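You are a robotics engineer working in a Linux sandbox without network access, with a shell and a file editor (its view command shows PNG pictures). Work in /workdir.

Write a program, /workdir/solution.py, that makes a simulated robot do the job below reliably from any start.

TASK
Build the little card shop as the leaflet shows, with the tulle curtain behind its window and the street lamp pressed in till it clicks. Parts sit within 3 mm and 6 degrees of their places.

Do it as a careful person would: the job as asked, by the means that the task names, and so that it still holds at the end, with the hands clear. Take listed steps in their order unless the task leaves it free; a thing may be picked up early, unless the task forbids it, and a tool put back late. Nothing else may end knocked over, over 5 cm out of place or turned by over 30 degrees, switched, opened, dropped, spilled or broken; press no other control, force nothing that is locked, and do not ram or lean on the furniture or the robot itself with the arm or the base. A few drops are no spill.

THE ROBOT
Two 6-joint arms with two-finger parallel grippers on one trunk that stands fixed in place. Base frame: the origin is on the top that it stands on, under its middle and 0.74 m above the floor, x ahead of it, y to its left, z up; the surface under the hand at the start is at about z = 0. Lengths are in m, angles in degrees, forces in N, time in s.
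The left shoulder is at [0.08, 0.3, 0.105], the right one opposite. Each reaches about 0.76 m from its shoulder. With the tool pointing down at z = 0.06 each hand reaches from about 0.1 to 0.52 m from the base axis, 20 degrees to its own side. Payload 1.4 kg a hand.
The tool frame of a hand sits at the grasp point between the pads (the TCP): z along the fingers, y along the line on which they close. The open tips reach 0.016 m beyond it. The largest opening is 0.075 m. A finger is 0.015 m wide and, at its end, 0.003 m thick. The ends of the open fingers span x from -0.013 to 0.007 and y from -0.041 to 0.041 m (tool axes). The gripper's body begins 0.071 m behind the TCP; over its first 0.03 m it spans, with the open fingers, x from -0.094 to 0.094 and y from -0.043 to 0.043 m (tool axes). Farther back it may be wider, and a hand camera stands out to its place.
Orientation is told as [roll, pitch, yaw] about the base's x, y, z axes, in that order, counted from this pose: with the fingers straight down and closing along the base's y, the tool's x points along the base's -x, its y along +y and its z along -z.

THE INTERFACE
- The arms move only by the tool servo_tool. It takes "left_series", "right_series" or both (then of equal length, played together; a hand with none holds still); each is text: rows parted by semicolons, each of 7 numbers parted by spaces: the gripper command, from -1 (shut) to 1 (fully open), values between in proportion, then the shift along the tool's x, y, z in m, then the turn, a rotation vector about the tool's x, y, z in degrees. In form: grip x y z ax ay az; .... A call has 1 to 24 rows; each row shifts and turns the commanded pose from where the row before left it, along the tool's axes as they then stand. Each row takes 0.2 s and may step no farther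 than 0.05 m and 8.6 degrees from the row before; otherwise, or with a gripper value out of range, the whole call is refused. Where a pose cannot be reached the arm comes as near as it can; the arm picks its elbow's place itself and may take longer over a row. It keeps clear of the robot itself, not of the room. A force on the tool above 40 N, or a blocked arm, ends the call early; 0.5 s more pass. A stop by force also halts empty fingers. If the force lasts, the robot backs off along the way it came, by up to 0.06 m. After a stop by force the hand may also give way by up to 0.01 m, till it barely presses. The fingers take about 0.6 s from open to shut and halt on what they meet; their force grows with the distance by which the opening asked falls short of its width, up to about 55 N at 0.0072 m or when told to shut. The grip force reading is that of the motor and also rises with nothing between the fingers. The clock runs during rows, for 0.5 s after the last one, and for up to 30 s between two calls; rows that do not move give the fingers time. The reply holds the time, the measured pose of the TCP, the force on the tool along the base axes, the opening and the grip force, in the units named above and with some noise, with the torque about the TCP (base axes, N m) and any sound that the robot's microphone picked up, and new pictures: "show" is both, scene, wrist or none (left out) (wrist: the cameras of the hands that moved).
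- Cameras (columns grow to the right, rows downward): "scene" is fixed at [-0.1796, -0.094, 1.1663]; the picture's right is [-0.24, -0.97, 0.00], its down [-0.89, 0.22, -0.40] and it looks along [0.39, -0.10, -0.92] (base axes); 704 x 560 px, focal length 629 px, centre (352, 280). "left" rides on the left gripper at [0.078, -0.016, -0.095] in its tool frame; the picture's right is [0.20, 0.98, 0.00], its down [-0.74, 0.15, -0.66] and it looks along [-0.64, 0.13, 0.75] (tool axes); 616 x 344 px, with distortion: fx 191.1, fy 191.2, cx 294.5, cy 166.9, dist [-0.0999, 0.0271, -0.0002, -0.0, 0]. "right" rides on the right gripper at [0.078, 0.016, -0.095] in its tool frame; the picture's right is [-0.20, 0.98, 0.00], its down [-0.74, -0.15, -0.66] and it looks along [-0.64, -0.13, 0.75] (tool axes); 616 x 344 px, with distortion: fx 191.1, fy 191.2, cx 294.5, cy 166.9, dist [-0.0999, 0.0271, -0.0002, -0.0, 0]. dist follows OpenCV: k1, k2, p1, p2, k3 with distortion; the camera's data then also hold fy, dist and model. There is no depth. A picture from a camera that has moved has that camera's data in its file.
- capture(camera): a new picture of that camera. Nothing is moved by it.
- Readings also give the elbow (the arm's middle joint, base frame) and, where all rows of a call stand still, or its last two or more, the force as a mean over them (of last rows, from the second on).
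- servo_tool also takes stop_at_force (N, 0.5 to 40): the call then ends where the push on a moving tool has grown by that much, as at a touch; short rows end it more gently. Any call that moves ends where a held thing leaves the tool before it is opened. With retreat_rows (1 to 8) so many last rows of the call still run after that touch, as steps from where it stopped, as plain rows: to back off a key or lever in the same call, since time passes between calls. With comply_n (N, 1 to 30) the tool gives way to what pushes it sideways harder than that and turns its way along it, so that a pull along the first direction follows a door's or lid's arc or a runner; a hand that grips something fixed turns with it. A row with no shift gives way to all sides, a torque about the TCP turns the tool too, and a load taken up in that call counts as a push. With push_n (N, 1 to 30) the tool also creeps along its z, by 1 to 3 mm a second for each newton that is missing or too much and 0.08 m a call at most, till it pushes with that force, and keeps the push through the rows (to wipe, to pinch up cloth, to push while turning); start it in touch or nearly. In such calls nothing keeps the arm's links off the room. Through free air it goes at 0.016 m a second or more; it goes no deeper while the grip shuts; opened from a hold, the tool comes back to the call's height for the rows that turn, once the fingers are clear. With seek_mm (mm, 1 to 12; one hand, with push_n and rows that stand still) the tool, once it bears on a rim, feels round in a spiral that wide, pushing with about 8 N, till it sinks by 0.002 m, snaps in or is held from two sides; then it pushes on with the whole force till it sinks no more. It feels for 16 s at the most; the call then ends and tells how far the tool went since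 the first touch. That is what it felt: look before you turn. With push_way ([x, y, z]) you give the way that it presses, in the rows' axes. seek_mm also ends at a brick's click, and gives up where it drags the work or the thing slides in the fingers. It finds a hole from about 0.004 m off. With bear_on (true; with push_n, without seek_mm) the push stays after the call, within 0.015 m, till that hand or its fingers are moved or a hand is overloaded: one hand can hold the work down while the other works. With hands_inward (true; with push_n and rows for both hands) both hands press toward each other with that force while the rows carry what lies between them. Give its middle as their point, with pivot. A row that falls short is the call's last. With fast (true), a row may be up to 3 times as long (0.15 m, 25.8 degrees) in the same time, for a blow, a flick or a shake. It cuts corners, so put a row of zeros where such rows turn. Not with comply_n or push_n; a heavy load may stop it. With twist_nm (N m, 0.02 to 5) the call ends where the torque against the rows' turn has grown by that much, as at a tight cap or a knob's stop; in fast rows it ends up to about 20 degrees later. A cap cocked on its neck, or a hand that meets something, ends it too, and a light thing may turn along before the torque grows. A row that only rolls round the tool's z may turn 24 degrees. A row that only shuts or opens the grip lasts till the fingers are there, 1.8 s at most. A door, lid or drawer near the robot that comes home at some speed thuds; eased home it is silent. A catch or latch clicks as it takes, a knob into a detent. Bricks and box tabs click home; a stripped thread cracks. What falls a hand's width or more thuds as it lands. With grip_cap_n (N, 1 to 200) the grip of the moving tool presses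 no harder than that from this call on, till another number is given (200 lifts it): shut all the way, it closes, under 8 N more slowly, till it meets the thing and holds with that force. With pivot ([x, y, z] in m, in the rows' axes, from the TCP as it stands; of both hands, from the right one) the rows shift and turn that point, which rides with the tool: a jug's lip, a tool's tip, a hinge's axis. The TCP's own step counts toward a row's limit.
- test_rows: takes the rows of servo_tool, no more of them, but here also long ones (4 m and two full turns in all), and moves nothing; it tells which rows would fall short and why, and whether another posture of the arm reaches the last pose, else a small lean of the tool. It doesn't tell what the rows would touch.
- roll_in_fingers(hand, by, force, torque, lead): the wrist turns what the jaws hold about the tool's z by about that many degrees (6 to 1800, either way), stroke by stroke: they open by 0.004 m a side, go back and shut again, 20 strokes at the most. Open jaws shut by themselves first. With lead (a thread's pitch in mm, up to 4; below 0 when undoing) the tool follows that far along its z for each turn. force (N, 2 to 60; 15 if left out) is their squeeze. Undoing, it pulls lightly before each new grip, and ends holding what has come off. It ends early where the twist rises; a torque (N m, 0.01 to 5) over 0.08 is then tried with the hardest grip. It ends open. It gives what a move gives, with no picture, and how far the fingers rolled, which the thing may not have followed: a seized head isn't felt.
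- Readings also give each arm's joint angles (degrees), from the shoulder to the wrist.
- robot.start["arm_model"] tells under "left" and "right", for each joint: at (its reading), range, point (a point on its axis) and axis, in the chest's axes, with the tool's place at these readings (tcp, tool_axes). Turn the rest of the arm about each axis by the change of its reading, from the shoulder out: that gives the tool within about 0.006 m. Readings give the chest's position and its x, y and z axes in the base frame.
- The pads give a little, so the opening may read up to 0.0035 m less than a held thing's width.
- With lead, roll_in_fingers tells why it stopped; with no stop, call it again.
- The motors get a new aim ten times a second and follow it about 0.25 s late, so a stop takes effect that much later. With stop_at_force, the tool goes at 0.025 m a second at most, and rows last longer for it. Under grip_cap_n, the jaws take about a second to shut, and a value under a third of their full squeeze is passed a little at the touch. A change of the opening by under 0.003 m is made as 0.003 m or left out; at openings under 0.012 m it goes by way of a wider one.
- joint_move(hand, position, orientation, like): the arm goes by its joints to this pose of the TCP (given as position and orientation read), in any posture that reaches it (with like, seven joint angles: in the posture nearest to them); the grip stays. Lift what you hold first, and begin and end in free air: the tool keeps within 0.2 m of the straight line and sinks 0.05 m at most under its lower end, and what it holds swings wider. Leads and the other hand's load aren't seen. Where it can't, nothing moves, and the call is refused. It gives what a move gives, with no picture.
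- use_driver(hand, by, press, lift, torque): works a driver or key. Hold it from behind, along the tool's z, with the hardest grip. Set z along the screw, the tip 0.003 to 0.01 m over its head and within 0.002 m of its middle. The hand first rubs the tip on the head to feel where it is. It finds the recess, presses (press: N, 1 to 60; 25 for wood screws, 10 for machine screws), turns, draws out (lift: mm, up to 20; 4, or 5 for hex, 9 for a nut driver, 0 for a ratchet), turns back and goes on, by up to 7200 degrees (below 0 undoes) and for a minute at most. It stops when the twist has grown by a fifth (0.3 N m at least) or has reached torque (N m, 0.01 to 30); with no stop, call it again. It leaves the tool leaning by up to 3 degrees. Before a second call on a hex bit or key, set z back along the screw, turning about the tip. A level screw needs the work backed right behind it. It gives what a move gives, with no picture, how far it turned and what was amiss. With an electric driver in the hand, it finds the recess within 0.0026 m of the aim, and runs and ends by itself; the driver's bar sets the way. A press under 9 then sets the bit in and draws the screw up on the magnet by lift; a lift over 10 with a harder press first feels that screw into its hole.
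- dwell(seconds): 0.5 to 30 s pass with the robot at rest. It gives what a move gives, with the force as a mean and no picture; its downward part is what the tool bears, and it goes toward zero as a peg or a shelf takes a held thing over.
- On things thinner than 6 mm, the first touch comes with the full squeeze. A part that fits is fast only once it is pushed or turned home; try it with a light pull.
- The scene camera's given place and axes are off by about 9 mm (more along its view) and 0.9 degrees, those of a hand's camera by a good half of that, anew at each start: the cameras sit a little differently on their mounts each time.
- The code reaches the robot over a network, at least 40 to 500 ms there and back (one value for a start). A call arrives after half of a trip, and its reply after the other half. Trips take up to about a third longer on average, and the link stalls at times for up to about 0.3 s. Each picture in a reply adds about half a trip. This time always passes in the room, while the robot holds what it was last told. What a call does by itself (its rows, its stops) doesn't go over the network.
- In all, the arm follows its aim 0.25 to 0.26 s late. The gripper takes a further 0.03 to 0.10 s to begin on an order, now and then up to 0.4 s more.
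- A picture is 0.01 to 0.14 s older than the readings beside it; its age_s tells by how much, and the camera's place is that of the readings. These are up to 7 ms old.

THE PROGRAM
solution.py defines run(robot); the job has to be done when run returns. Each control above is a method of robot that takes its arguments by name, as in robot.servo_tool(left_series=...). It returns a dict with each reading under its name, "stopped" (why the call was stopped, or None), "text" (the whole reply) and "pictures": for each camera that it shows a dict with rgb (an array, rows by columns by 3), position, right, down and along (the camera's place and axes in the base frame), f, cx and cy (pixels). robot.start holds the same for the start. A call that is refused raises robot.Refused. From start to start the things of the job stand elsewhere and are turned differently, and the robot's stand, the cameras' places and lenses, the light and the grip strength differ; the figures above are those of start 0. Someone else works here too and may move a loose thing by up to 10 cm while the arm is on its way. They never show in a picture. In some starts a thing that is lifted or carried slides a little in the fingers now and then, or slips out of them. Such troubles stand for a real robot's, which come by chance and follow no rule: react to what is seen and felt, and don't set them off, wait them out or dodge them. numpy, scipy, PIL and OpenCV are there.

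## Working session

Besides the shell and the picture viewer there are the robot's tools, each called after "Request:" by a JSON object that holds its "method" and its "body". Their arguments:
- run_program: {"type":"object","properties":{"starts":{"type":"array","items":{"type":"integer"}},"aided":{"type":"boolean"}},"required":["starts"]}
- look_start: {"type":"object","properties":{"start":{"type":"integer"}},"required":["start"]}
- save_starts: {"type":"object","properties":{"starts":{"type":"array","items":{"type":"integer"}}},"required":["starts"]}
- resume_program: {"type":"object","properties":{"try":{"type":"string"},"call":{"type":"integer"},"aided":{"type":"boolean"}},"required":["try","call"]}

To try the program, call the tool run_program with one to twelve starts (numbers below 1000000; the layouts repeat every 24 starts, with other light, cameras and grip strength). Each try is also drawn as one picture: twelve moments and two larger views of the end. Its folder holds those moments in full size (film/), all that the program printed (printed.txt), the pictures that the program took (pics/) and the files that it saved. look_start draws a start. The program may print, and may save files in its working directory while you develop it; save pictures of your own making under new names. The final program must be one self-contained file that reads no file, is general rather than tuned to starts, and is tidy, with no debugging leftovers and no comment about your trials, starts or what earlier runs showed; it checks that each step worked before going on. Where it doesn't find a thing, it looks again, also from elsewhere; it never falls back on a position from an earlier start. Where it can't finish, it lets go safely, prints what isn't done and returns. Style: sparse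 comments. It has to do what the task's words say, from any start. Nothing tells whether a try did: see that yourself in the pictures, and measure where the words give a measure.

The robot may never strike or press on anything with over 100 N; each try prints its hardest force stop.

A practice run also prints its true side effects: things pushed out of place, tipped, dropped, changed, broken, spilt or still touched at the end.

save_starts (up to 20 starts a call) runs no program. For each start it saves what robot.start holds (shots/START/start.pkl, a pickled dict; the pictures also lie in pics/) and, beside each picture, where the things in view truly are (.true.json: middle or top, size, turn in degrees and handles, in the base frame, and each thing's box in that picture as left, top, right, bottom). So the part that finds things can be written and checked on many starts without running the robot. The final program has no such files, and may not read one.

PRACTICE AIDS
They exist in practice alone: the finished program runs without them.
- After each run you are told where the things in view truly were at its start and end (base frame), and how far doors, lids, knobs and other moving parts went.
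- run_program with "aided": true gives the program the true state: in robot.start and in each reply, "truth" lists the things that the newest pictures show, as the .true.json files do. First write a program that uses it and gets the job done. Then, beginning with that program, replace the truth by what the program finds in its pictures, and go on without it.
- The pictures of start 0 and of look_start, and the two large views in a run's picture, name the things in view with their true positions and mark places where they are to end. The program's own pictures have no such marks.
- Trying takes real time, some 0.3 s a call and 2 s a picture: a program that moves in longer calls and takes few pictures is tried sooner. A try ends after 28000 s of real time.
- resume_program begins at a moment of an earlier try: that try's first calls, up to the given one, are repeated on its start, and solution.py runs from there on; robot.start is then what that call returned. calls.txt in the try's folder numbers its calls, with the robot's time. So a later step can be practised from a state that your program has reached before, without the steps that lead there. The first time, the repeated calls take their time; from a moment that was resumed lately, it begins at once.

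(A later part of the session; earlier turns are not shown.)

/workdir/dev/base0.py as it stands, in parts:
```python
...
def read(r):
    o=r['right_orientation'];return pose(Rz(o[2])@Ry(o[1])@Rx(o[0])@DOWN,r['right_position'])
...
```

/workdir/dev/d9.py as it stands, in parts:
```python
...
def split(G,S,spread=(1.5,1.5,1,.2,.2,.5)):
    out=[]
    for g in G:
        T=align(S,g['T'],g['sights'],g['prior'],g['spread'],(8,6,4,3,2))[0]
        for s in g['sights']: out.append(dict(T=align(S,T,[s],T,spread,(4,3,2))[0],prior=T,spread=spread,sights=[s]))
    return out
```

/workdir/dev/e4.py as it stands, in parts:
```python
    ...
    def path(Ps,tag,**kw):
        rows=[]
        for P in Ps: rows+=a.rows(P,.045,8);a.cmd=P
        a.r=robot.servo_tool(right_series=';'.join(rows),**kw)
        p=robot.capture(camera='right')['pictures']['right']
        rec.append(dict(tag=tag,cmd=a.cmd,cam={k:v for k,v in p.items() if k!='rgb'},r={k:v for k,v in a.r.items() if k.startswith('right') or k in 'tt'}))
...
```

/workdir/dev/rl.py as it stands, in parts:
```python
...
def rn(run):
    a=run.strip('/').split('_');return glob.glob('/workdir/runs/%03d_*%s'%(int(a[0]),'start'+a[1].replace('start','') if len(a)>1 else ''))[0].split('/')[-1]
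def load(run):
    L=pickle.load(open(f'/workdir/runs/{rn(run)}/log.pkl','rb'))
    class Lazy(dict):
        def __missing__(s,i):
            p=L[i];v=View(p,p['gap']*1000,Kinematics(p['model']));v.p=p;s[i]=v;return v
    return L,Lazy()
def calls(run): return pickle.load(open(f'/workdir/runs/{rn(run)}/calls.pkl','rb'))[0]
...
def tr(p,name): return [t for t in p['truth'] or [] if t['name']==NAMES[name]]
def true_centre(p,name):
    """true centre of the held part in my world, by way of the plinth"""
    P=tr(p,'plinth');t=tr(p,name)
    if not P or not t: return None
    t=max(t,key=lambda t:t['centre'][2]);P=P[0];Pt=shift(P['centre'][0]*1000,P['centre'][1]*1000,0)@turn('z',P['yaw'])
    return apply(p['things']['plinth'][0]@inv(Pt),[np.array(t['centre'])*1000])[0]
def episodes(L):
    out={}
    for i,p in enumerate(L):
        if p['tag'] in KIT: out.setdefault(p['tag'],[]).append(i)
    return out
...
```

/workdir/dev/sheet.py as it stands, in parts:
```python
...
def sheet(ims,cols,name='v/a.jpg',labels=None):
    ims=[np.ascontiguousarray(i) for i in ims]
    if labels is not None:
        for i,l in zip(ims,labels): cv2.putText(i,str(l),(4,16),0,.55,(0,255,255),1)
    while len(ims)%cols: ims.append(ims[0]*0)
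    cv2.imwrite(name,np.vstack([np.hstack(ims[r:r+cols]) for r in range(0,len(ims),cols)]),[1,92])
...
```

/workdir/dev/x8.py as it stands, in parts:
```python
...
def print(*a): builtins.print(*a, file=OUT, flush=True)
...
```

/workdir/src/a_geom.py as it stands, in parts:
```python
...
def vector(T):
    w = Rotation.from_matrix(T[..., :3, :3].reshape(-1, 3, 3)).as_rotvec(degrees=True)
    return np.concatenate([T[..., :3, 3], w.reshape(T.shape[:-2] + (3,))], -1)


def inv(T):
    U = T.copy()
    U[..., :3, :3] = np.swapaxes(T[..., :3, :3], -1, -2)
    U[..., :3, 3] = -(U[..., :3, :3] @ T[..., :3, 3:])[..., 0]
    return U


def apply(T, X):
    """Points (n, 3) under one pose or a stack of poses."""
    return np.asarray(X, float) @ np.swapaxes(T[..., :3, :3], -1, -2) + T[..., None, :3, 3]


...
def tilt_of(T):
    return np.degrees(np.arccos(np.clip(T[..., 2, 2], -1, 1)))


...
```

Request:
{"method": "run_program", "body": {"starts": [1,3,5,7,8,10], "aided": true}}

```text
start 1: the program ran to its end; ended at 807 s after 519 calls; force stops 0; side effects: none; picture: runs/024_start1/film.png
truly, at the start (base frame, m): shop plinth middle [0.328, -0.378, 0.051], turned -7.0 degrees; striped rear wall middle [0.435, -0.175, 0.048], turned -90.0 degrees; short side wall middle [0.267, -0.215, 0.048], turned -90.0 degrees; short side wall middle [0.323, -0.135, 0.048], turned -90.0 degrees; shop front wall middle [0.379, -0.175, 0.048], turned -90.0 degrees; tulle curtain middle [0.211, -0.215, 0.045], turned -90.0 degrees; arched gate middle [0.21, -0.125, 0.04], turned -90.0 degrees; little dress form middle [0.085, -0.629, 0.035], turned -158.0 degrees; little shop counter middle [0.104, -0.511, 0.017], turned 31.0 degrees; little rose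 pot middle [0.164, -0.466, 0.016], turned -161.0 degrees; little rose pot middle [0.152, -0.688, 0.016], turned 151.0 degrees; lattice roof middle [0.307, -0.584, 0.023], turned -94.0 degrees; roof sign middle [0.266, -0.13, 0.024], turned -90.0 degrees; brick chimney middle [0.372, -0.759, 0.017], turned -132.0 degrees; little street lamp middle [0.235, -0.758, 0.038], turned 58.0 degrees; blue house page middle [0.37, 0.245, 0.005], turned -92.0 degrees
truly, at the end (base frame, m): shop plinth middle [0.3, -0.365, 0.051], turned -6.0 degrees; striped rear wall middle [0.435, -0.175, 0.048], turned -90.0 degrees; short side wall middle [0.267, -0.215, 0.048], turned -90.0 degrees; short side wall middle [0.323, -0.135, 0.048], turned -90.0 degrees; shop front wall middle [0.379, -0.175, 0.048], turned -90.0 degrees; tulle curtain middle [0.324, -0.382, 0.046], turned 174.0 degrees; arched gate middle [0.258, -0.399, 0.042], turned 175.0 degrees; little dress form middle [0.085, -0.629, 0.035], turned -158.0 degrees; little shop counter middle [0.104, -0.511, 0.017], turned 31.0 degrees; little rose pot middle [0.164, -0.466, 0.016], turned -161.0 degrees; little rose pot middle [0.152, -0.688, 0.016], turned 151.0 degrees; lattice roof middle [0.307, -0.584, 0.023], turned -94.0 degrees; roof sign middle [0.266, -0.13, 0.024], turned -90.0 degrees; brick chimney middle [0.372, -0.759, 0.017], turned -132.0 degrees; little street lamp middle [0.235, -0.758, 0.038], turned 58.0 degrees; blue house page middle [0.37, 0.245, 0.005], turned -92.0 degrees

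start 3: the program ran to its end; ended at 452 s after 284 calls; force stops 0; side effects: cs curtain is still touched; picture: runs/024_start3/film.png
truly, at the start (base frame, m): shop plinth middle [0.2, -0.493, 0.051], turned 176.0 degrees; striped rear wall middle [0.435, -0.275, 0.048], turned -90.0 degrees; short side wall middle [0.323, -0.235, 0.048], turned -90.0 degrees; shop front wall middle [0.379, -0.275, 0.048], turned -90.0 degrees; tulle curtain middle [0.211, -0.315, 0.045], turned -90.0 degrees; arched gate middle [0.21, -0.225, 0.04], turned -90.0 degrees; little dress form middle [0.224, -0.716, 0.035], turned 14.0 degrees; little shop counter middle [0.321, -0.671, 0.017], turned -24.0 degrees; little rose pot middle [0.424, -0.438, 0.016], turned -68.0 degrees; little rose pot middle [0.432, -0.492, 0.016], turned -14.0 degrees; lattice roof middle [0.401, -0.835, 0.023], turned 90.0 degrees; roof sign middle [0.266, -0.23, 0.024], turned -90.0 degrees; brick chimney middle [0.096, -0.761, 0.017], turned 21.0 degrees; little street lamp middle [0.302, -0.727, 0.038], turned 119.0 degrees; slotted panel stand middle [0.322, -0.275, 0.009], turned -90.0 degrees; pink house page middle [0.37, 0.415, 0.005], turned -88.0 degrees
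truly, at the end (base frame, m): shop plinth middle [0.199, -0.493, 0.051], turned 176.0 degrees; striped rear wall middle [0.435, -0.275, 0.048], turned -90.0 degrees; short side wall middle [0.267, -0.315, 0.048], turned -90.0 degrees; short side wall middle [0.323, -0.235, 0.048], turned -90.0 degrees; shop front wall middle [0.379, -0.275, 0.048], turned -90.0 degrees; tulle curtain middle [0.173, -0.483, 0.052], turned -4.0 degrees; arched gate middle [0.21, -0.225, 0.04], turned -90.0 degrees; little dress form middle [0.224, -0.716, 0.035], turned 14.0 degrees; little shop counter middle [0.321, -0.671, 0.017], turned -24.0 degrees; little rose pot middle [0.424, -0.438, 0.016], turned -68.0 degrees; little rose pot middle [0.432, -0.492, 0.016], turned -14.0 degrees; lattice roof middle [0.401, -0.835, 0.023], turned 90.0 degrees; roof sign middle [0.266, -0.23, 0.024], turned -90.0 degrees; brick chimney middle [0.096, -0.761, 0.017], turned 21.0 degrees; little street lamp middle [0.302, -0.727, 0.038], turned 119.0 degrees; pink house page middle [0.37, 0.415, 0.005], turned -88.0 degrees

start 5: the program ran to its end; ended at 148 s after 68 calls; force stops 0; side effects: none; picture: runs/024_start5/film.png
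truly, at the start (base frame, m): shop plinth middle [0.273, -0.293, 0.051], turned -85.0 degrees; striped rear wall middle [0.441, -0.077, 0.048], turned -92.0 degrees; short side wall middle [0.272, -0.111, 0.048], turned -92.0 degrees; short side wall middle [0.331, -0.033, 0.048], turned -92.0 degrees; shop front wall middle [0.385, -0.075, 0.048], turned -92.0 degrees; tulle curtain middle [0.216, -0.11, 0.045], turned -92.0 degrees; arched gate middle [0.218, -0.02, 0.04], turned -92.0 degrees; little dress form middle [0.436, -0.237, 0.035], turned 81.0 degrees; little shop counter middle [0.036, -0.523, 0.017], turned 68.0 degrees; little rose pot middle [0.155, -0.595, 0.016], turned 168.0 degrees; little rose pot middle [0.155, -0.358, 0.016], turned -4.0 degrees; lattice roof middle [0.374, -0.571, 0.023], turned -94.0 degrees; roof sign middle [0.273, -0.026, 0.024], turned -92.0 degrees; brick chimney middle [0.444, -0.319, 0.017], turned -46.0 degrees; little street lamp middle [0.271, -0.547, 0.038], turned 110.0 degrees; blue house page middle [0.37, 0.345, 0.005], turned -92.0 degrees
truly, at the end (base frame, m): shop plinth middle [0.273, -0.293, 0.051], turned -85.0 degrees; striped rear wall middle [0.441, -0.077, 0.048], turned -92.0 degrees; short side wall middle [0.272, -0.111, 0.048], turned -92.0 degrees; short side wall middle [0.331, -0.033, 0.048], turned -92.0 degrees; shop front wall middle [0.385, -0.075, 0.048], turned -92.0 degrees; arched gate middle [0.218, -0.02, 0.04], turned -92.0 degrees; little dress form middle [0.436, -0.237, 0.035], turned 81.0 degrees; little shop counter middle [0.036, -0.523, 0.017], turned 68.0 degrees; little rose pot middle [0.155, -0.595, 0.016], turned 168.0 degrees; little rose pot middle [0.155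, -0.358, 0.016], turned -4.0 degrees; lattice roof middle [0.374, -0.571, 0.023], turned -94.0 degrees; brick chimney middle [0.444, -0.319, 0.017], turned -46.0 degrees; little street lamp middle [0.271, -0.547, 0.038], turned 110.0 degrees; blue house page middle [0.37, 0.345, 0.005], turned -92.0 degrees; brass thumb nut middle [0.27, 0.18, 0.006], turned 90.0 degrees; shop-front cover middle [0.218, 0.3, 0.006], turned -88.0 degrees

start 7: the program ran to its end; ended at 681 s after 517 calls; force stops 0; side effects: none; picture: runs/024_start7/film.png
truly, at the start (base frame, m): shop plinth middle [0.277, -0.409, 0.051], turned -91.0 degrees; striped rear wall middle [0.441, -0.2, 0.048], turned -90.0 degrees; short side wall middle [0.273, -0.24, 0.048], turned -90.0 degrees; short side wall middle [0.329, -0.16, 0.048], turned -90.0 degrees; shop front wall middle [0.385, -0.2, 0.048], turned -90.0 degrees; tulle curtain middle [0.217, -0.24, 0.045], turned -90.0 degrees; arched gate middle [0.215, -0.15, 0.04], turned -90.0 degrees; little dress form middle [0.254, -0.595, 0.035], turned 125.0 degrees; little shop counter middle [0.142, -0.502, 0.017], turned -58.0 degrees; little rose pot middle [0.352, -0.561, 0.016], turned -112.0 degrees; little rose pot middle [0.399, -0.486, 0.016], turned -54.0 degrees; lattice roof middle [0.365, -0.708, 0.023], turned -90.0 degrees; roof sign middle [0.271, -0.155, 0.024], turned -90.0 degrees; brick chimney middle [0.058, -0.53, 0.017], turned 61.0 degrees; little street lamp middle [0.219, -0.68, 0.038], turned 113.0 degrees; blue house page middle [0.37, 0.245, 0.005], turned -92.0 degrees
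truly, at the end (base frame, m): shop plinth middle [0.276, -0.41, 0.051], turned -90.0 degrees; striped rear wall middle [0.441, -0.2, 0.048], turned -90.0 degrees; short side wall middle [0.273, -0.24, 0.048], turned -90.0 degrees; short side wall middle [0.329, -0.16, 0.048], turned -90.0 degrees; shop front wall middle [0.385, -0.2, 0.048], turned -90.0 degrees; tulle curtain middle [0.268, -0.436, 0.047], turned 91.0 degrees; arched gate middle [0.237, -0.371, 0.042], turned 92.0 degrees; little dress form middle [0.254, -0.595, 0.035], turned 125.0 degrees; little shop counter middle [0.142, -0.502, 0.017], turned -58.0 degrees; little rose pot middle [0.352, -0.561, 0.016], turned -112.0 degrees; little rose pot middle [0.399, -0.486, 0.016], turned -54.0 degrees; lattice roof middle [0.365, -0.708, 0.023], turned -90.0 degrees; roof sign middle [0.271, -0.155, 0.024], turned -90.0 degrees; brick chimney middle [0.058, -0.53, 0.017], turned 61.0 degrees; little street lamp middle [0.219, -0.68, 0.038], turned 113.0 degrees; blue house page middle [0.37, 0.245, 0.005], turned -92.0 degrees

start 8: the program ran to its end; ended at 863 s after 667 calls; force stops 0; side effects: none; picture: runs/024_start8/film.png
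truly, at the start (base frame, m): shop plinth middle [0.331, -0.431, 0.051], turned -6.0 degrees; striped rear wall middle [0.435, -0.175, 0.048], turned -90.0 degrees; short side wall middle [0.267, -0.215, 0.048], turned -90.0 degrees; short side wall middle [0.323, -0.135, 0.048], turned -90.0 degrees; shop front wall middle [0.379, -0.175, 0.048], turned -90.0 degrees; tulle curtain middle [0.211, -0.215, 0.045], turned -90.0 degrees; little dress form middle [0.099, -0.497, 0.035], turned -52.0 degrees; little shop counter middle [0.056, -0.584, 0.017], turned 4.0 degrees; little rose pot middle [0.355, -0.295, 0.016], turned -101.0 degrees; little rose pot middle [0.188, -0.522, 0.016], turned 76.0 degrees; lattice roof middle [0.381, -0.678, 0.023], turned -81.0 degrees; roof sign middle [0.266, -0.13, 0.024], turned -90.0 degrees; brick chimney middle [0.242, -0.647, 0.017], turned 78.0 degrees; little street lamp middle [0.158, -0.689, 0.038], turned 80.0 degrees; blue house page middle [0.37, 0.245, 0.005], turned -92.0 degrees; slotted panel stand middle [0.322, -0.175, 0.009], turned -90.0 degrees
truly, at the end (base frame, m): shop plinth middle [0.33, -0.433, 0.051], turned -3.0 degrees; striped rear wall middle [0.435, -0.175, 0.048], turned -90.0 degrees; short side wall middle [0.267, -0.215, 0.048], turned -90.0 degrees; short side wall middle [0.323, -0.135, 0.048], turned -90.0 degrees; shop front wall middle [0.379, -0.175, 0.048], turned -90.0 degrees; tulle curtain middle [0.355, -0.442, 0.047], turned 178.0 degrees; arched gate middle [0.29, -0.47, 0.042], turned 178.0 degrees; little dress form middle [0.099, -0.497, 0.035], turned -52.0 degrees; little shop counter middle [0.056, -0.584, 0.017], turned 4.0 degrees; little rose pot middle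 [0.355, -0.295, 0.016], turned -101.0 degrees; little rose pot middle [0.188, -0.522, 0.016], turned 76.0 degrees; lattice roof middle [0.381, -0.678, 0.023], turned -81.0 degrees; roof sign middle [0.266, -0.13, 0.024], turned -90.0 degrees; brick chimney middle [0.242, -0.647, 0.017], turned 78.0 degrees; little street lamp middle [0.158, -0.689, 0.038], turned 80.0 degrees; blue house page middle [0.37, 0.245, 0.005], turned -92.0 degrees

start 10: the program ran to its end; ended at 501 s after 340 calls; force stops 0; side effects: cs gate is still touched; picture: runs/024_start10/film.png
truly, at the start (base frame, m): shop plinth middle [0.335, -0.303, 0.051], turned -83.0 degrees; striped rear wall middle [0.404, -0.082, 0.048], turned -90.0 degrees; short side wall middle [0.236, -0.123, 0.048], turned -90.0 degrees; short side wall middle [0.292, -0.043, 0.048], turned -90.0 degrees; shop front wall middle [0.348, -0.083, 0.048], turned -90.0 degrees; tulle curtain middle [0.18, -0.123, 0.045], turned -90.0 degrees; arched gate middle [0.178, -0.033, 0.04], turned -90.0 degrees; little dress form middle [0.134, -0.412, 0.035], turned -51.0 degrees; little shop counter middle [0.229, -0.509, 0.017], turned 165.0 degrees; little rose pot middle [0.108, -0.644, 0.016], turned 75.0 degrees; little rose pot middle [0.172, -0.462, 0.016], turned -80.0 degrees; lattice roof middle [0.384, -0.57, 0.023], turned -81.0 degrees; roof sign middle [0.234, -0.038, 0.024], turned -90.0 degrees; brick chimney middle [0.205, -0.397, 0.017], turned -136.0 degrees; little street lamp middle [0.277, -0.634, 0.038], turned 67.0 degrees; blue house page middle [0.37, 0.345, 0.005], turned -92.0 degrees
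truly, at the end (base frame, m): shop plinth middle [0.319, -0.363, 0.051], turned -84.0 degrees; striped rear wall middle [0.404, -0.082, 0.048], turned -90.0 degrees; short side wall middle [0.236, -0.123, 0.048], turned -90.0 degrees; short side wall middle [0.292, -0.043, 0.048], turned -90.0 degrees; shop front wall middle [0.348, -0.083, 0.048], turned -90.0 degrees; tulle curtain middle [0.314, -0.39, 0.047], turned 97.0 degrees; arched gate middle [0.276, -0.322, 0.057], turned 96.0 degrees; little dress form middle [0.134, -0.412, 0.035], turned -51.0 degrees; little shop counter middle [0.229, -0.509, 0.017], turned 165.0 degrees; little rose pot middle [0.108, -0.644, 0.016], turned 75.0 degrees; little rose pot middle [0.172, -0.462, 0.016], turned -80.0 degrees; lattice roof middle [0.384, -0.57, 0.023], turned -81.0 degrees; roof sign middle [0.234, -0.038, 0.024], turned -90.0 degrees; brick chimney middle [0.205, -0.397, 0.017], turned -136.0 degrees; little street lamp middle [0.277, -0.634, 0.038], turned 67.0 degrees; blue house page middle [0.37, 0.345, 0.005], turned -92.0 degrees
```

```bash
cd /workdir; for s in 1 3 5 7 8 10; do echo "== $s"; cat runs/024_start$s/dev.txt | cut -c1-200 | sed 's/   */ /g'; done
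```

```text
== 1
 curtain 0 1 [-0.05 -0.01 -0.06] [-0.28 0.15 0. 0.04] +0(y+0.4 yaw+1) +0(y+0.6 yaw+1) +0(y+0.6 yaw+1)
 gate 0 1 [ 0.31 -0.15 -0. ] [ 0.69 -0.91 -0.05 -0.01] +0(y-0.7 yaw+1) +1(y+0.3 yaw+1) +1(y+0.3 yaw+1)
BUMP 0 1 +11(y+6.5 yaw+0) +1(y-0.7 yaw+1) +11(y+6.5 yaw+0) +0(y+0.3 yaw+1)
 curtain 3 1 [ 0.12 -0.05 1.08] [ 0.36 -0.5 -0.04 0.68] +0(y+0.4 yaw+1) +4(y+2.6 yaw+1) +11(y+6.5 yaw+0)
 gate 3 1 [-0.48 0.32 1.78] [-0.3 0.23 0.32 1.58] +0(y+0.3 yaw+2) +0(y-0.7 yaw+2) +0(y+0.3 yaw+2)
BUMP 3 1 +11(y-6.6 yaw+0) +0(y-0.7 yaw+2) +11(y+6.5 yaw+0) +0(y-0.7 yaw+2)
 curtain 3 0 [-0.9 -0.37 1.09] [-0.9 -0.28 -0.37 1.09] +1(y-0.5 yaw+1) +1(y-0.5 yaw+1) +1(y-0.5 yaw+1)
 gate 3 0 [-1.31 -0.35 1.9 ] [-1.31 0.02 -0.35 1.9 ] +0(y-0.7 yaw+2) +0(y-0.7 yaw+2) +0(y-0.7 yaw+2)
BUMP 3 0 +0(y+0.4 yaw+1) +1(y-0.7 yaw+1) +0(y+0.4 yaw+1) +0(y-0.7 yaw+1)
 curtain 5 1 [-0.56 -0.04 2.37] [-0.45 -0.12 -0.03 1.77] +0(y+0.0 yaw+1) +0(y+0.0 yaw+1) +0(y-1.0 yaw+1)
 gate 5 1 [-0.74 -0.17 2.61] [-0.41 -0.42 -0.07 2.01] +0(y-0.3 yaw+1) +0(y-0.3 yaw+1) +0(y-0.3 yaw+1)
BUMP 5 1 +0(y-0.4 yaw+0) +0(y-0.3 yaw+1) +0(y-0.4 yaw+0) +0(y-0.3 yaw+1)
 curtain 5 2 [-0.74 -0. 1.67] [-0.28 0.1 -0.1 1.07] +0(y-0.4 yaw+1) +4(y+1.6 yaw+0) +11(y+5.6 yaw+0)
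 gate 5 2 [-0.46 -0.17 2.67] [ 0.57 0.12 -0.07 1.96] +0(y-0.2 yaw+2) +0(y-0.2 yaw+1) +0(y-0.2 yaw+1)
BUMP 5 2 +11(y+6.7 yaw+0) +0(y+0.8 yaw+1) +11(y-6.4 yaw+0) +0(y+0.8 yaw+1)
== 3
 trouble it would not go in
CRASH Traceback (most recent call last):
 File "solution.py", line 1656, in run
 b.line_up(); b.enter(); b.push_home(); part.site = b.site
 ~~~~~~~^^
 File "solution.py", line 1425, in enter
 raise Trouble('it would not go in')
<run_path>.Trouble: it would not go in

== 5
CRASH Traceback (most recent call last):
 File "solution.py", line 1642, in run
 b.survey(); cards = [p for p in b.parts if p.shape in (CURTAIN, GATE)]
 ~~~~~~~~^^
 File "solution.py", line 1197, in survey
 if thing.local is None or not self.confirm(thing):
 ~~~~~~~~~~~~^^^^^^^
 File "solution.py", line 1242, in confirm
 views = self.circle_round(thing.pose[:3, 3] + [0, 0, 30], 4 if thing is self.rack else 2, 150, 260)
 File "solution.py", line 1145, in circle_round
 return self.tour(spread_out(q[np.abs(q - self.arm.q).max(1).argsort()], count))
 ~~~~~~~~~^^^^^^^^^^^^^^^^^^^^^^^^^^^^^^^^^^^^^^^^^^^^^^^^^^^^^^^^^^^^^^^
 File "solution.py", line 1127, in tour
 self.travel(stops.pop(np.abs(stops - self.arm.q).max(1).argmin()))
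 ~~~~~~~~~~~^^^^^^^^^^^^^^^^^^^^^^^^^^^^^^^^^^^^^^^^^^^^^^^^^^^^^^^
 File "solution.py", line 1092, in travel
 self.arm.go(self.space().route(self.arm.q, q, self.ceiling()))
 ~~~~~~~~~~~~~~~~~~^^^^^^^^^^^^^^^^^^^^^^^^^^^^^^^
 File "solution.py", line 988, in route
 raise Trouble('no free way for the arm')
<run_path>.Trouble: no free way for the arm

== 7
 curtain 0 1 [ 1.22 0.26 -0.07] [ 0.88 0.32 0.05 -0.07] +0(y-0.5 yaw+0) +4(y+2.5 yaw+0) +11(y+6.5 yaw+0)
 gate 0 1 [ 0.79 0.29 -0.22] [ 0.5 -0.67 0.09 -0.3 ] +0(y+0.3 yaw+0) +0(y-0.7 yaw+0) +0(y+0.3 yaw+0)
BUMP 0 1 +11(y+6.5 yaw+0) +0(y+0.3 yaw+0) +11(y+6.5 yaw+0) +0(y+0.3 yaw+0)
 curtain 3 1 [-0.2 0.04 1.27] [-0.11 -0.21 0.04 0.97] +0(y+0.4 yaw+1) +4(y+2.5 yaw+0) +11(y+6.5 yaw+0)
 gate 3 1 [-0.25 0.2 1.94] [-0.24 -0.07 0.2 1.74] +0(y+0.3 yaw+1) +0(y+0.3 yaw+1) +0(y+0.3 yaw+1)
BUMP 3 1 +11(y+6.5 yaw+0) +0(y+0.3 yaw+1) +11(y+6.5 yaw+0) +0(y+0.3 yaw+1)
 curtain 3 0 [-0.71 0.38 1.38] [-0.71 0.07 0.38 1.38] +0(y+0.5 yaw+1) +0(y+0.5 yaw+0) +0(y-0.5 yaw+0)
 gate 3 0 [-0.15 0.28 1.87] [-0.15 -0.31 0.28 1.87] +0(y+0.3 yaw+1) +1(y+1.3 yaw+1) +1(y+1.3 yaw+1)
BUMP 3 0 +11(y-6.6 yaw+0) +0(y+0.3 yaw+1) +11(y+6.5 yaw+0) +0(y+0.3 yaw+1)
 curtain 5 1 [-0.96 -0.13 2.09] [-0.47 -0.34 -0.03 1.49] +0(y+0.5 yaw+1) +1(y-0.5 yaw+1) +1(y-0.5 yaw+1)
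 gate 5 1 [0.09 0.36 2.61] [ 0.18 -0.36 0.45 2.01] +1(y+0.3 yaw+2) +0(y+0.3 yaw+1) +0(y+0.3 yaw+1)
BUMP 5 1 +0(y+0.5 yaw+1) +0(y+0.3 yaw+1) +0(y+0.5 yaw+1) +0(y-0.7 yaw+1)
 curtain 5 2 [0.2 0.09 2.68] [0.85 0.06 0.08 2.18] +0(y+0.0 yaw+1) +0(y+0.0 yaw+1) +0(y+1.0 yaw+1)
 gate 5 2 [-0.22 0.39 2.36] [-0.32 -2.38 0.39 1.96] +1(y-0.0 yaw+2) +0(y-0.0 yaw+2) +0(y-0.0 yaw+2)
BUMP 5 2 +0(y+0.0 yaw+1) +0(y-0.0 yaw+2) +0(y+0.0 yaw+1) +0(y-0.0 yaw+2)
== 8
 curtain 0 1 [-1.07 -0.17 -0.23] [-0.76 0.49 -0.16 -0.23] +0(y-0.3 yaw+0) +4(y+2.7 yaw+0) +11(y+6.7 yaw+0)
 gate 0 1 [-1.48 -0.17 -0.13] [-1.06 -0.68 0.03 -0.14] +0(y-0.2 yaw+0) +5(y+2.9 yaw+0) +11(y+5.9 yaw+0)
BUMP 0 1 +11(y-6.3 yaw+0) +11(y-5.2 yaw+0) +11(y-6.3 yaw+0) +11(y-5.2 yaw+0)
 curtain 3 1 [-1.23 -0.32 1.1 ] [-0.27 -0.18 -0.23 0.69] +0(y+0.7 yaw+1) +0(y+0.7 yaw+1) +0(y+0.7 yaw+1)
 gate 3 1 [-0.84 -0.46 1.67] [-0.29 0.32 -0.47 1.27] +0(y-0.2 yaw+2) +0(y-0.2 yaw+1) +0(y-0.2 yaw+1)
BUMP 3 1 +0(y+0.7 yaw+1) +0(y-0.2 yaw+1) +0(y+0.7 yaw+1) +0(y-0.2 yaw+1)
 curtain 3 0 [-1.24 -0.21 1.04] [-1.24 -0.86 -0.21 1.04] +0(y+0.7 yaw+1) +0(y+0.7 yaw+1) +0(y+0.7 yaw+1)
 gate 3 0 [-0.65 -0.17 1.7 ] [-0.65 -0.05 -0.17 1.7 ] +0(y-0.2 yaw+2) +0(y-0.2 yaw+1) +0(y-0.2 yaw+1)
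BUMP 3 0 +11(y+6.7 yaw+0) +0(y-0.2 yaw+1) +11(y+6.7 yaw+0) +0(y-0.2 yaw+1)
 curtain 5 1 [-0.78 -0.07 2.73] [-0.05 0.11 0.02 2.12] +0(y-0.2 yaw+1) +0(y-0.2 yaw+0) +0(y-0.2 yaw+0)
 gate 5 1 [-0.92 -0.2 2.24] [-0.42 0.56 -0.22 1.54] +0(y+0.2 yaw+1) +0(y+0.2 yaw+1) +0(y+0.2 yaw+1)
BUMP 5 1 +0(y-0.2 yaw+1) +0(y+0.2 yaw+1) +0(y-0.2 yaw+1) +0(y+0.2 yaw+1)
 curtain 5 2 [-0.17 -0.05 2.53] [ 0.29 -0.69 -0.06 2.03] +0(y+0.3 yaw+1) +0(y+0.3 yaw+1) +0(y+0.3 yaw+1)
 gate 5 2 [-1.18 -0.29 2.09] [-1.08 -0.22 -0.21 1.38] +0(y-0.0 yaw+2) +0(y-0.0 yaw+1) +0(y-0.0 yaw+1)
BUMP 5 2 +0(y+0.3 yaw+1) +0(y-0.0 yaw+1) +0(y+0.3 yaw+1) +0(y-0.0 yaw+1)
== 10
 curtain 0 1 [1.67 0.06 0.01] [ 1.29 -0.11 -0.04 0.01] +0(y-0.1 yaw-1) +4(y+2.8 yaw-1) +11(y+6.8 yaw+0)
 gate 0 1 [1.83 0.18 0.08] [ 1.01 -1.19 -0.02 0.1 ] +0(y+0.3 yaw-1) +0(y+0.3 yaw-1) +0(y+0.3 yaw-1)
BUMP 0 1 +11(y+6.8 yaw+0) +0(y+0.3 yaw-1) +11(y-5.8 yaw+0) +0(y-0.3 yaw+0)
 curtain 3 1 [-0.05 0.23 2.13] [-0.19 -0.17 0.24 1.92] +0(y+1.2 yaw+1) +0(y+0.2 yaw+1) +0(y+1.2 yaw+1)
 trouble it would not go in
CRASH Traceback (most recent call last):
 File "solution.py", line 1656, in run
 b.line_up(); b.enter(); b.push_home(); part.site = b.site
 ~~~~~~~^^
 File "solution.py", line 1425, in enter
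 raise Trouble('it would not go in')
<run_path>.Trouble: it would not go in
```

```bash
cd /workdir && ls runs/024_start3/pics | tail -22 | tr '\n' ' '; python - <<'E'
import sys; sys.path.insert(0,'/workdir/dev')
from rl import *
C,S=pickle.load(open('runs/024_start3/calls.pkl','rb'))
fs=sorted(glob.glob('runs/024_start3/pics/*right.png'))[-11:]
ims=[cv2.resize(cv2.imread(f)[::-1,::-1][40:340,130:490],None,fx=1.6,fy=1.6,interpolation=cv2.INTER_CUBIC) for f in fs[:9]]
sheet(ims,3,'v/a.jpg')
for c in C[50:85]: print(c['n'],c['force'],c['q'].round(1),(c['aim']-c['q']).round(1),c['extra'])
E
```

```text
111_right.json 111_right.png 113_right.json 113_right.png 118_right.json 118_right.png 121_right.json 121_right.png 123_right.json 123_right.png 126_right.json 126_right.png 130_right.json 130_right.png 168_right.json 168_right.png 206_right.json 206_right.png 249_right.json 249_right.png 295_right.json 295_right.png 88 [1.2, -0.7, 0.8] [-28.4 -24.5 121.7  81.2  90.9  62.1] [ 0.6  0.2  0.5 -0.7  0.4  0.3] []
90 [1.8, -0.1, 1.2] [-27.8 -24.6 126.1  76.8  91.   62.8] [ 0.5  0.2  0.6 -0.8  0.   0.5] []
92 [1.4, 0.5, 1.2] [-27.9 -23.7 132.   70.7  91.   62.7] [ 0.6  0.4  0.6 -0.9 -0.   0.6] []
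93 [-1.0, 0.0, -0.2] [-28.  -23.5 132.   70.8  91.   62.5] [ 0.3  0.1  0.2 -0.6  0.   0.6] []
94 [0.9, 0.1, -0.6] [-28.  -23.6 132.   70.6  90.9  62.5] [ 0.4  0.2  0.2 -0.4  0.1  0.6] []
96 [-0.9, 0.7, -0.7] [-28.  -23.7 128.3  74.1  90.8  62.4] [ 0.4  0.2 -0.2 -0.1  0.1  0.6] []
97 [-0.3, 0.0, -1.3] [-27.2 -41.1 113.5  87.1  91.1  63. ] [ 1.1 -0.4  0.1 -0.4  0.6  1.1] []
99 [-1.2, 1.8, -3.3] [-46.9  -7.1  94.3  86.5  91.4 -41.7] [ 0.   0.3 -0.2 -0.4  0.  -0.1] []
101 [-0.9, 0.9, -0.7] [-47.6  -3.6 113.4  68.6  91.3 -42.4] [ 0.2  0.4  0.3 -0.4  0.1  0.3] []
103 [0.6, -0.6, -0.6] [-47.6  -3.4 113.3  68.8  91.1 -42.6] [ 0.3 -0.2  0.1 -0.4  0.2  0.5] []
104 [0.7, -0.8, 0.8] [-47.4  -4.6 114.2  67.6  91.5 -42.1] [ 0.4 -0.4  0.9 -0.9  0.3  0.6] []
105 [0.4, -0.4, -0.2] [-47.5  -4.5 114.1  67.6  91.4 -42.2] [ 0.3 -0.   0.3 -0.6  0.1  0.4] []
107 [0.4, -0.6, 0.3] [-47.5  -4.6 114.2  67.4  91.4 -42.2] [ 0.5  0.   0.3 -0.4  0.1  0.4] []
108 [-0.2, 0.7, 0.1] [-47.5  -4.5 114.1  67.5  91.4 -42.3] [ 0.5 -0.   0.3 -0.5  0.1  0.5] []
109 [0.2, -0.4, 0.0] [-47.1  -4.5 114.2  67.3  91.4 -42.1] [ 0.2 -0.1  0.2 -0.4  0.1  0.3] []
110 [0.1, -0.6, -0.3] [-47.2  -4.5 114.2  67.3  91.4 -42.1] [ 0.3 -0.1  0.3 -0.4  0.1  0.3] []
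111 [0.2, -0.1, 0.0] [-47.2  -4.5 114.2  67.3  91.3 -42. ] [ 0.3 -0.   0.2 -0.2  0.2  0.3] []
112 [-0.1, 0.2, 0.3] [-47.3  -4.5 114.2  67.4  91.4 -42. ] [ 0.4 -0.   0.3 -0.3  0.1  0.2] []
113 [0.6, 0.9, 7.4] [-47.2  -2.9 113.3  68.1  91.6 -42. ] [ 0.2  1.7  1.2 -1.  -0.2  0.2] []
114 [3.1, 0.1, 14.6] [-47.1  -3.7 113.9  67.5  91.7 -42. ] [-0.1  1.7  2.8 -3.3 -0.4 -0.1] []
115 [-1.0, 0.8, 0.3] [-47.4  -3.5 113.6  68.4  91.3 -42.3] [ 0.2  0.6 -0.1 -0.6 -0.   0.2] []
116 [1.5, -2.3, 0.4] [-47.4  -3.5 113.6  68.5  91.3 -42.3] [ 0.3 -0.   0.3 -0.4  0.1  0.3] []
117 [1.4, -1.2, 0.9] [-47.2  -4.4 114.7  67.2  91.3 -42.3] [ 0.4 -0.5  0.5 -0.6  0.2  0.4] []
118 [-0.1, -0.7, -0.5] [-47.3  -4.3 114.6  67.3  91.3 -42.2] [ 0.4 -0.1  0.2 -0.4  0.   0.3] []
119 [0.6, 0.1, 0.3] [-47.4  -4.4 114.7  67.1  91.2 -42.2] [ 0.4 -0.1  0.2 -0.3  0.1  0.3] []
120 [0.1, 0.5, -0.1] [-47.3  -4.3 114.6  67.3  91.2 -42.4] [ 0.4 -0.1  0.2 -0.4  0.2  0.3] []
121 [-0.1, -0.3, 0.8] [-47.7  -4.4 114.6  67.3  91.  -42.5] [ 0.5 -0.1  0.2 -0.5  0.4  0.5] []
122 [0.6, -0.2, -0.2] [-47.7  -4.4 114.6  67.3  91.  -42.5] [ 0.5 -0.1  0.2 -0.5  0.4  0.4] []
123 [-0.6, 0.6, 0.2] [-47.6  -4.4 114.7  67.3  91.  -42.4] [ 0.4 -0.1  0.2 -0.6  0.3  0.3] []
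124 [-0.1, 0.2, -0.6] [-47.7  -4.5 114.8  67.1  91.  -42.4] [ 0.5  0.   0.1 -0.5  0.3  0.3] []
125 [-0.3, 1.2, 4.8] [-47.6  -3.5 114.5  67.3  91.1 -42.4] [ 0.4  1.5  0.4 -0.6  0.2  0.3] []
126 [0.7, -0.7, 10.5] [-47.4  -3.7 114.8  67.   91.2 -42.4] [ 0.4  1.1  2.3 -2.9  0.1  0.4] []
127 [-2.4, 1.8, -1.5] [-47.3  -3.8 113.6  68.2  91.3 -42.4] [ 0.3  0.2 -0.2 -0.2  0.   0.5] []
128 [0.9, -1.3, -0.5] [-47.3  -3.8 113.7  67.9  91.2 -42.3] [ 0.4 -0.   0.1 -0.2  0.1  0.3] []
129 [-0.6, 0.0, 0.4] [-47.   -4.3 114.1  67.4  91.6 -41.9] [ 0.5 -0.4  0.7 -1.   0.   0.5] []
```

View /workdir/v/a.jpg

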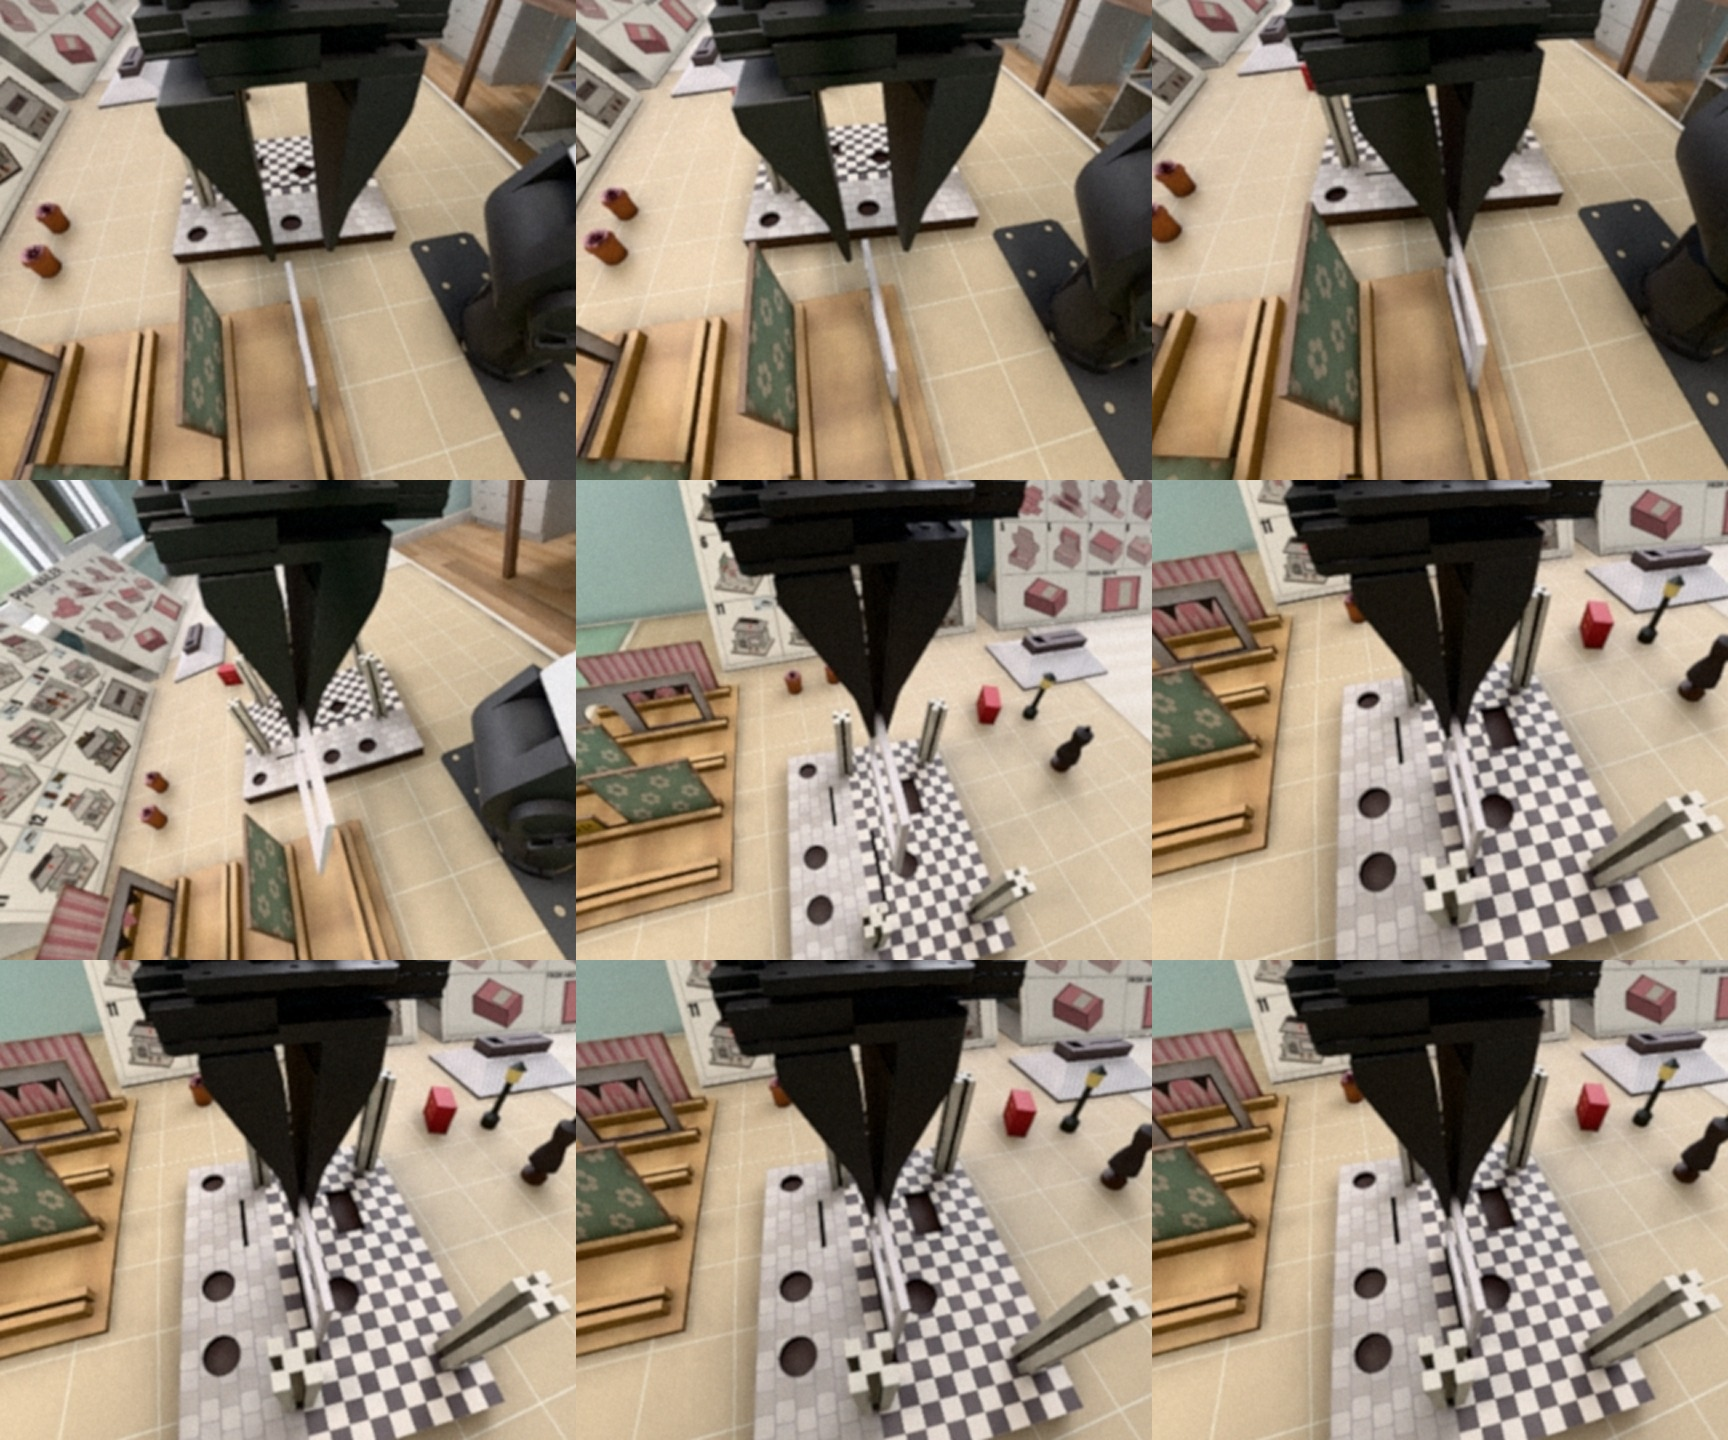

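```bash
cd /workdir && cat > /tmp/e1.py <<'E'
import sys; sys.path.insert(0,'/workdir/dev')
from rl import *
import re
for run in sys.argv[1:]:
    L,V=load(run);txt=open(f'runs/{rn(run)}/dev.txt').read();print(run)
    for name,idx in episodes(L).items():
        blk=''.join(b for b in txt.split('== ') if b.startswith(name));tries=len(re.findall(r'lower (-2|75|-4) ',blk))
        held=[i for i in idx if L[i]['things'][name][1] is not None];E=[]
        for i in held[2:]:
            p=L[i];T,loc=p['things'][name];c=true_centre(p,name);t=tr(p,name)
            if c is None: continue
            S=p['site'];e=S[:3,:3].T@(c-apply(T,[(0,0,SH[name].high[2]/2)])[0]);t=max(t,key=lambda t:t['centre'][2])
            E.append('%d:(%.1f %.1f %.1f t%d/%.0f)'%(i,*e,t['tilt'],tilt_of(T)))
        ch=[(i,vector(L[i]['things'][name][1]@inv(L[j]['things'][name][1])).round(1)[[0,2,4]].tolist()) for j,i in zip(held[1:],held[2:]) if np.abs(L[i]['things'][name][1]-L[j]['things'][name][1]).max()>.01]
        if tries>1 or ch or len(sys.argv)<3: print('  %-10s tries %2d'%(name,tries),*E[1:4],'chg',ch[:3])
        V.clear()
    del L,V
E
python /tmp/e1.py 22_1 22_3 22_5 22_7 22_8 22_10 22_11
```

```text
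22_1
  rear wall  tries  4 69:(-3.4 0.1 -0.3 t0/0) 70:(-3.9 0.3 0.1 t1/1) 71:(-4.0 0.5 1.0 t1/1) chg [(69, [4.6, -0.1, 0.1])]
  left pot   tries 13 115:(-2.1 0.8 2.1 t1/0) 116:(-6.5 0.0 -0.8 t2/1) 117:(-5.6 -1.2 -1.2 t2/1) chg [(116, [-4.6, -3.2, -2.0])]
  right pot  tries  3 128:(-0.8 1.3 2.3 t1/0) 129:(-0.7 1.2 1.4 t1/1) chg []
22_3
  rear wall  tries  1 69:(0.2 1.2 -1.3 t0/0) 70:(-1.7 -0.7 -1.1 t1/1) chg [(69, [4.4, -1.1, 0.0])]
  front wall tries  2 105:(-0.6 0.9 -0.3 t0/0) 106:(-0.8 1.1 0.3 t1/1) chg []
  lamp       tries 12 132:(0.7 -3.0 -1.1 t5/0) 133:(0.2 -2.0 -0.3 t5/1) 134:(-0.9 -1.9 0.3 t6/1) chg [(133, [-0.1, 1.4, 2.0])]
22_5
  front wall tries  1 105:(-1.6 0.6 -0.1 t0/0) 106:(-2.0 0.9 -0.4 t2/1) chg [(106, [-0.0, -0.5, 0.0])]
  right pot  tries  1 123:(1.2 1.5 2.5 t0/0) 124:(1.5 -0.3 1.2 t3/2) chg [(124, [-0.0, -0.8, -0.0])]
  lamp       tries  6 132:(2.2 -0.7 -0.0 t2/0) 133:(0.6 -0.1 0.2 t1/1) 134:(-2.6 -3.8 1.5 t9/2) chg []
  chimney    tries  4 152:(-0.3 -2.7 -0.8 t0/0) 153:(0.1 -1.9 -1.1 t1/1) 154:(0.7 -2.3 0.8 t4/1) chg [(154, [-0.6, 1.6, 3.1])]
22_7
  roof       tries  1 142:(1.7 0.2 -0.9 t1/1) 143:(0.3 0.3 0.0 t1/1) chg [(142, [1.8, 3.5, -3.0])]
22_8
  rear wall  tries  1 69:(1.2 -0.0 -0.3 t1/0) 70:(1.1 1.3 -0.8 t2/1) chg [(69, [0.3, 0.1, 0.8])]
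  left pot   tries  3 114:(2.5 1.5 1.9 t1/0) 115:(2.3 1.1 2.4 t1/0) chg []
  right pot  tries  3 123:(1.3 -1.6 2.7 t1/1) 124:(-0.7 -1.1 1.8 t1/1) chg []
  lamp       tries 21 132:(-1.9 0.0 -0.3 t5/0) 133:(-2.6 3.1 -1.5 t6/1) 134:(-1.1 3.6 -1.6 t7/1) chg [(135, [-0.7, 2.2, 1.0])]
22_10
  counter    tries  2 42:(-1.8 0.2 2.1 t1/0) 43:(-0.8 0.4 1.8 t1/1) chg [(42, [-0.7, 1.9, -0.8])]
  gate       tries  4 96:(-1.4 -1.0 -0.1 t0/1) 97:(-1.2 -0.3 -0.6 t1/1) 98:(0.2 -1.0 -0.7 t1/1) chg []
  front wall tries  3 106:(0.8 -0.5 -0.2 t0/0) 107:(1.7 -0.8 0.6 t2/1) chg [(107, [0.1, 0.1, -2.0])]
  lamp       tries  5 133:(0.6 1.4 -0.4 t1/0) 134:(-1.0 1.0 -0.6 t2/1) 135:(-10.0 -4.3 1.9 t21/1) chg []
  chimney    tries  2 153:(0.6 -0.4 0.0 t0/0) 154:(0.4 -0.4 0.0 t0/0) chg []
22_11
  rear wall  tries  8 69:(-1.9 0.0 0.8 t0/1) 70:(-3.7 0.4 0.6 t1/1) 71:(-3.8 -0.3 1.2 t1/1) chg [(69, [4.6, 0.4, 0.1])]
  front wall tries 14 107:(5.1 0.3 -0.8 t2/2) 108:(5.1 1.1 -1.6 t2/2) 109:(5.5 -0.4 0.8 t3/1) chg [(106, [-1.6, 5.3, -6.0])]
  lamp       tries  8 155:(0.4 -1.2 0.7 t1/1) 156:(-0.8 -1.1 -0.2 t2/2) 157:(0.7 3.8 1.0 t8/1) chg [(158, [-1.0, -0.2, -3.1])]
  roof       tries 28 168:(1.7 1.4 -0.8 t3/3) 169:(1.7 1.2 -0.6 t4/3) 170:(0.7 0.3 -0.6 t1/1) chg [(174, [0.0, 0.1, -1.1])]
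```

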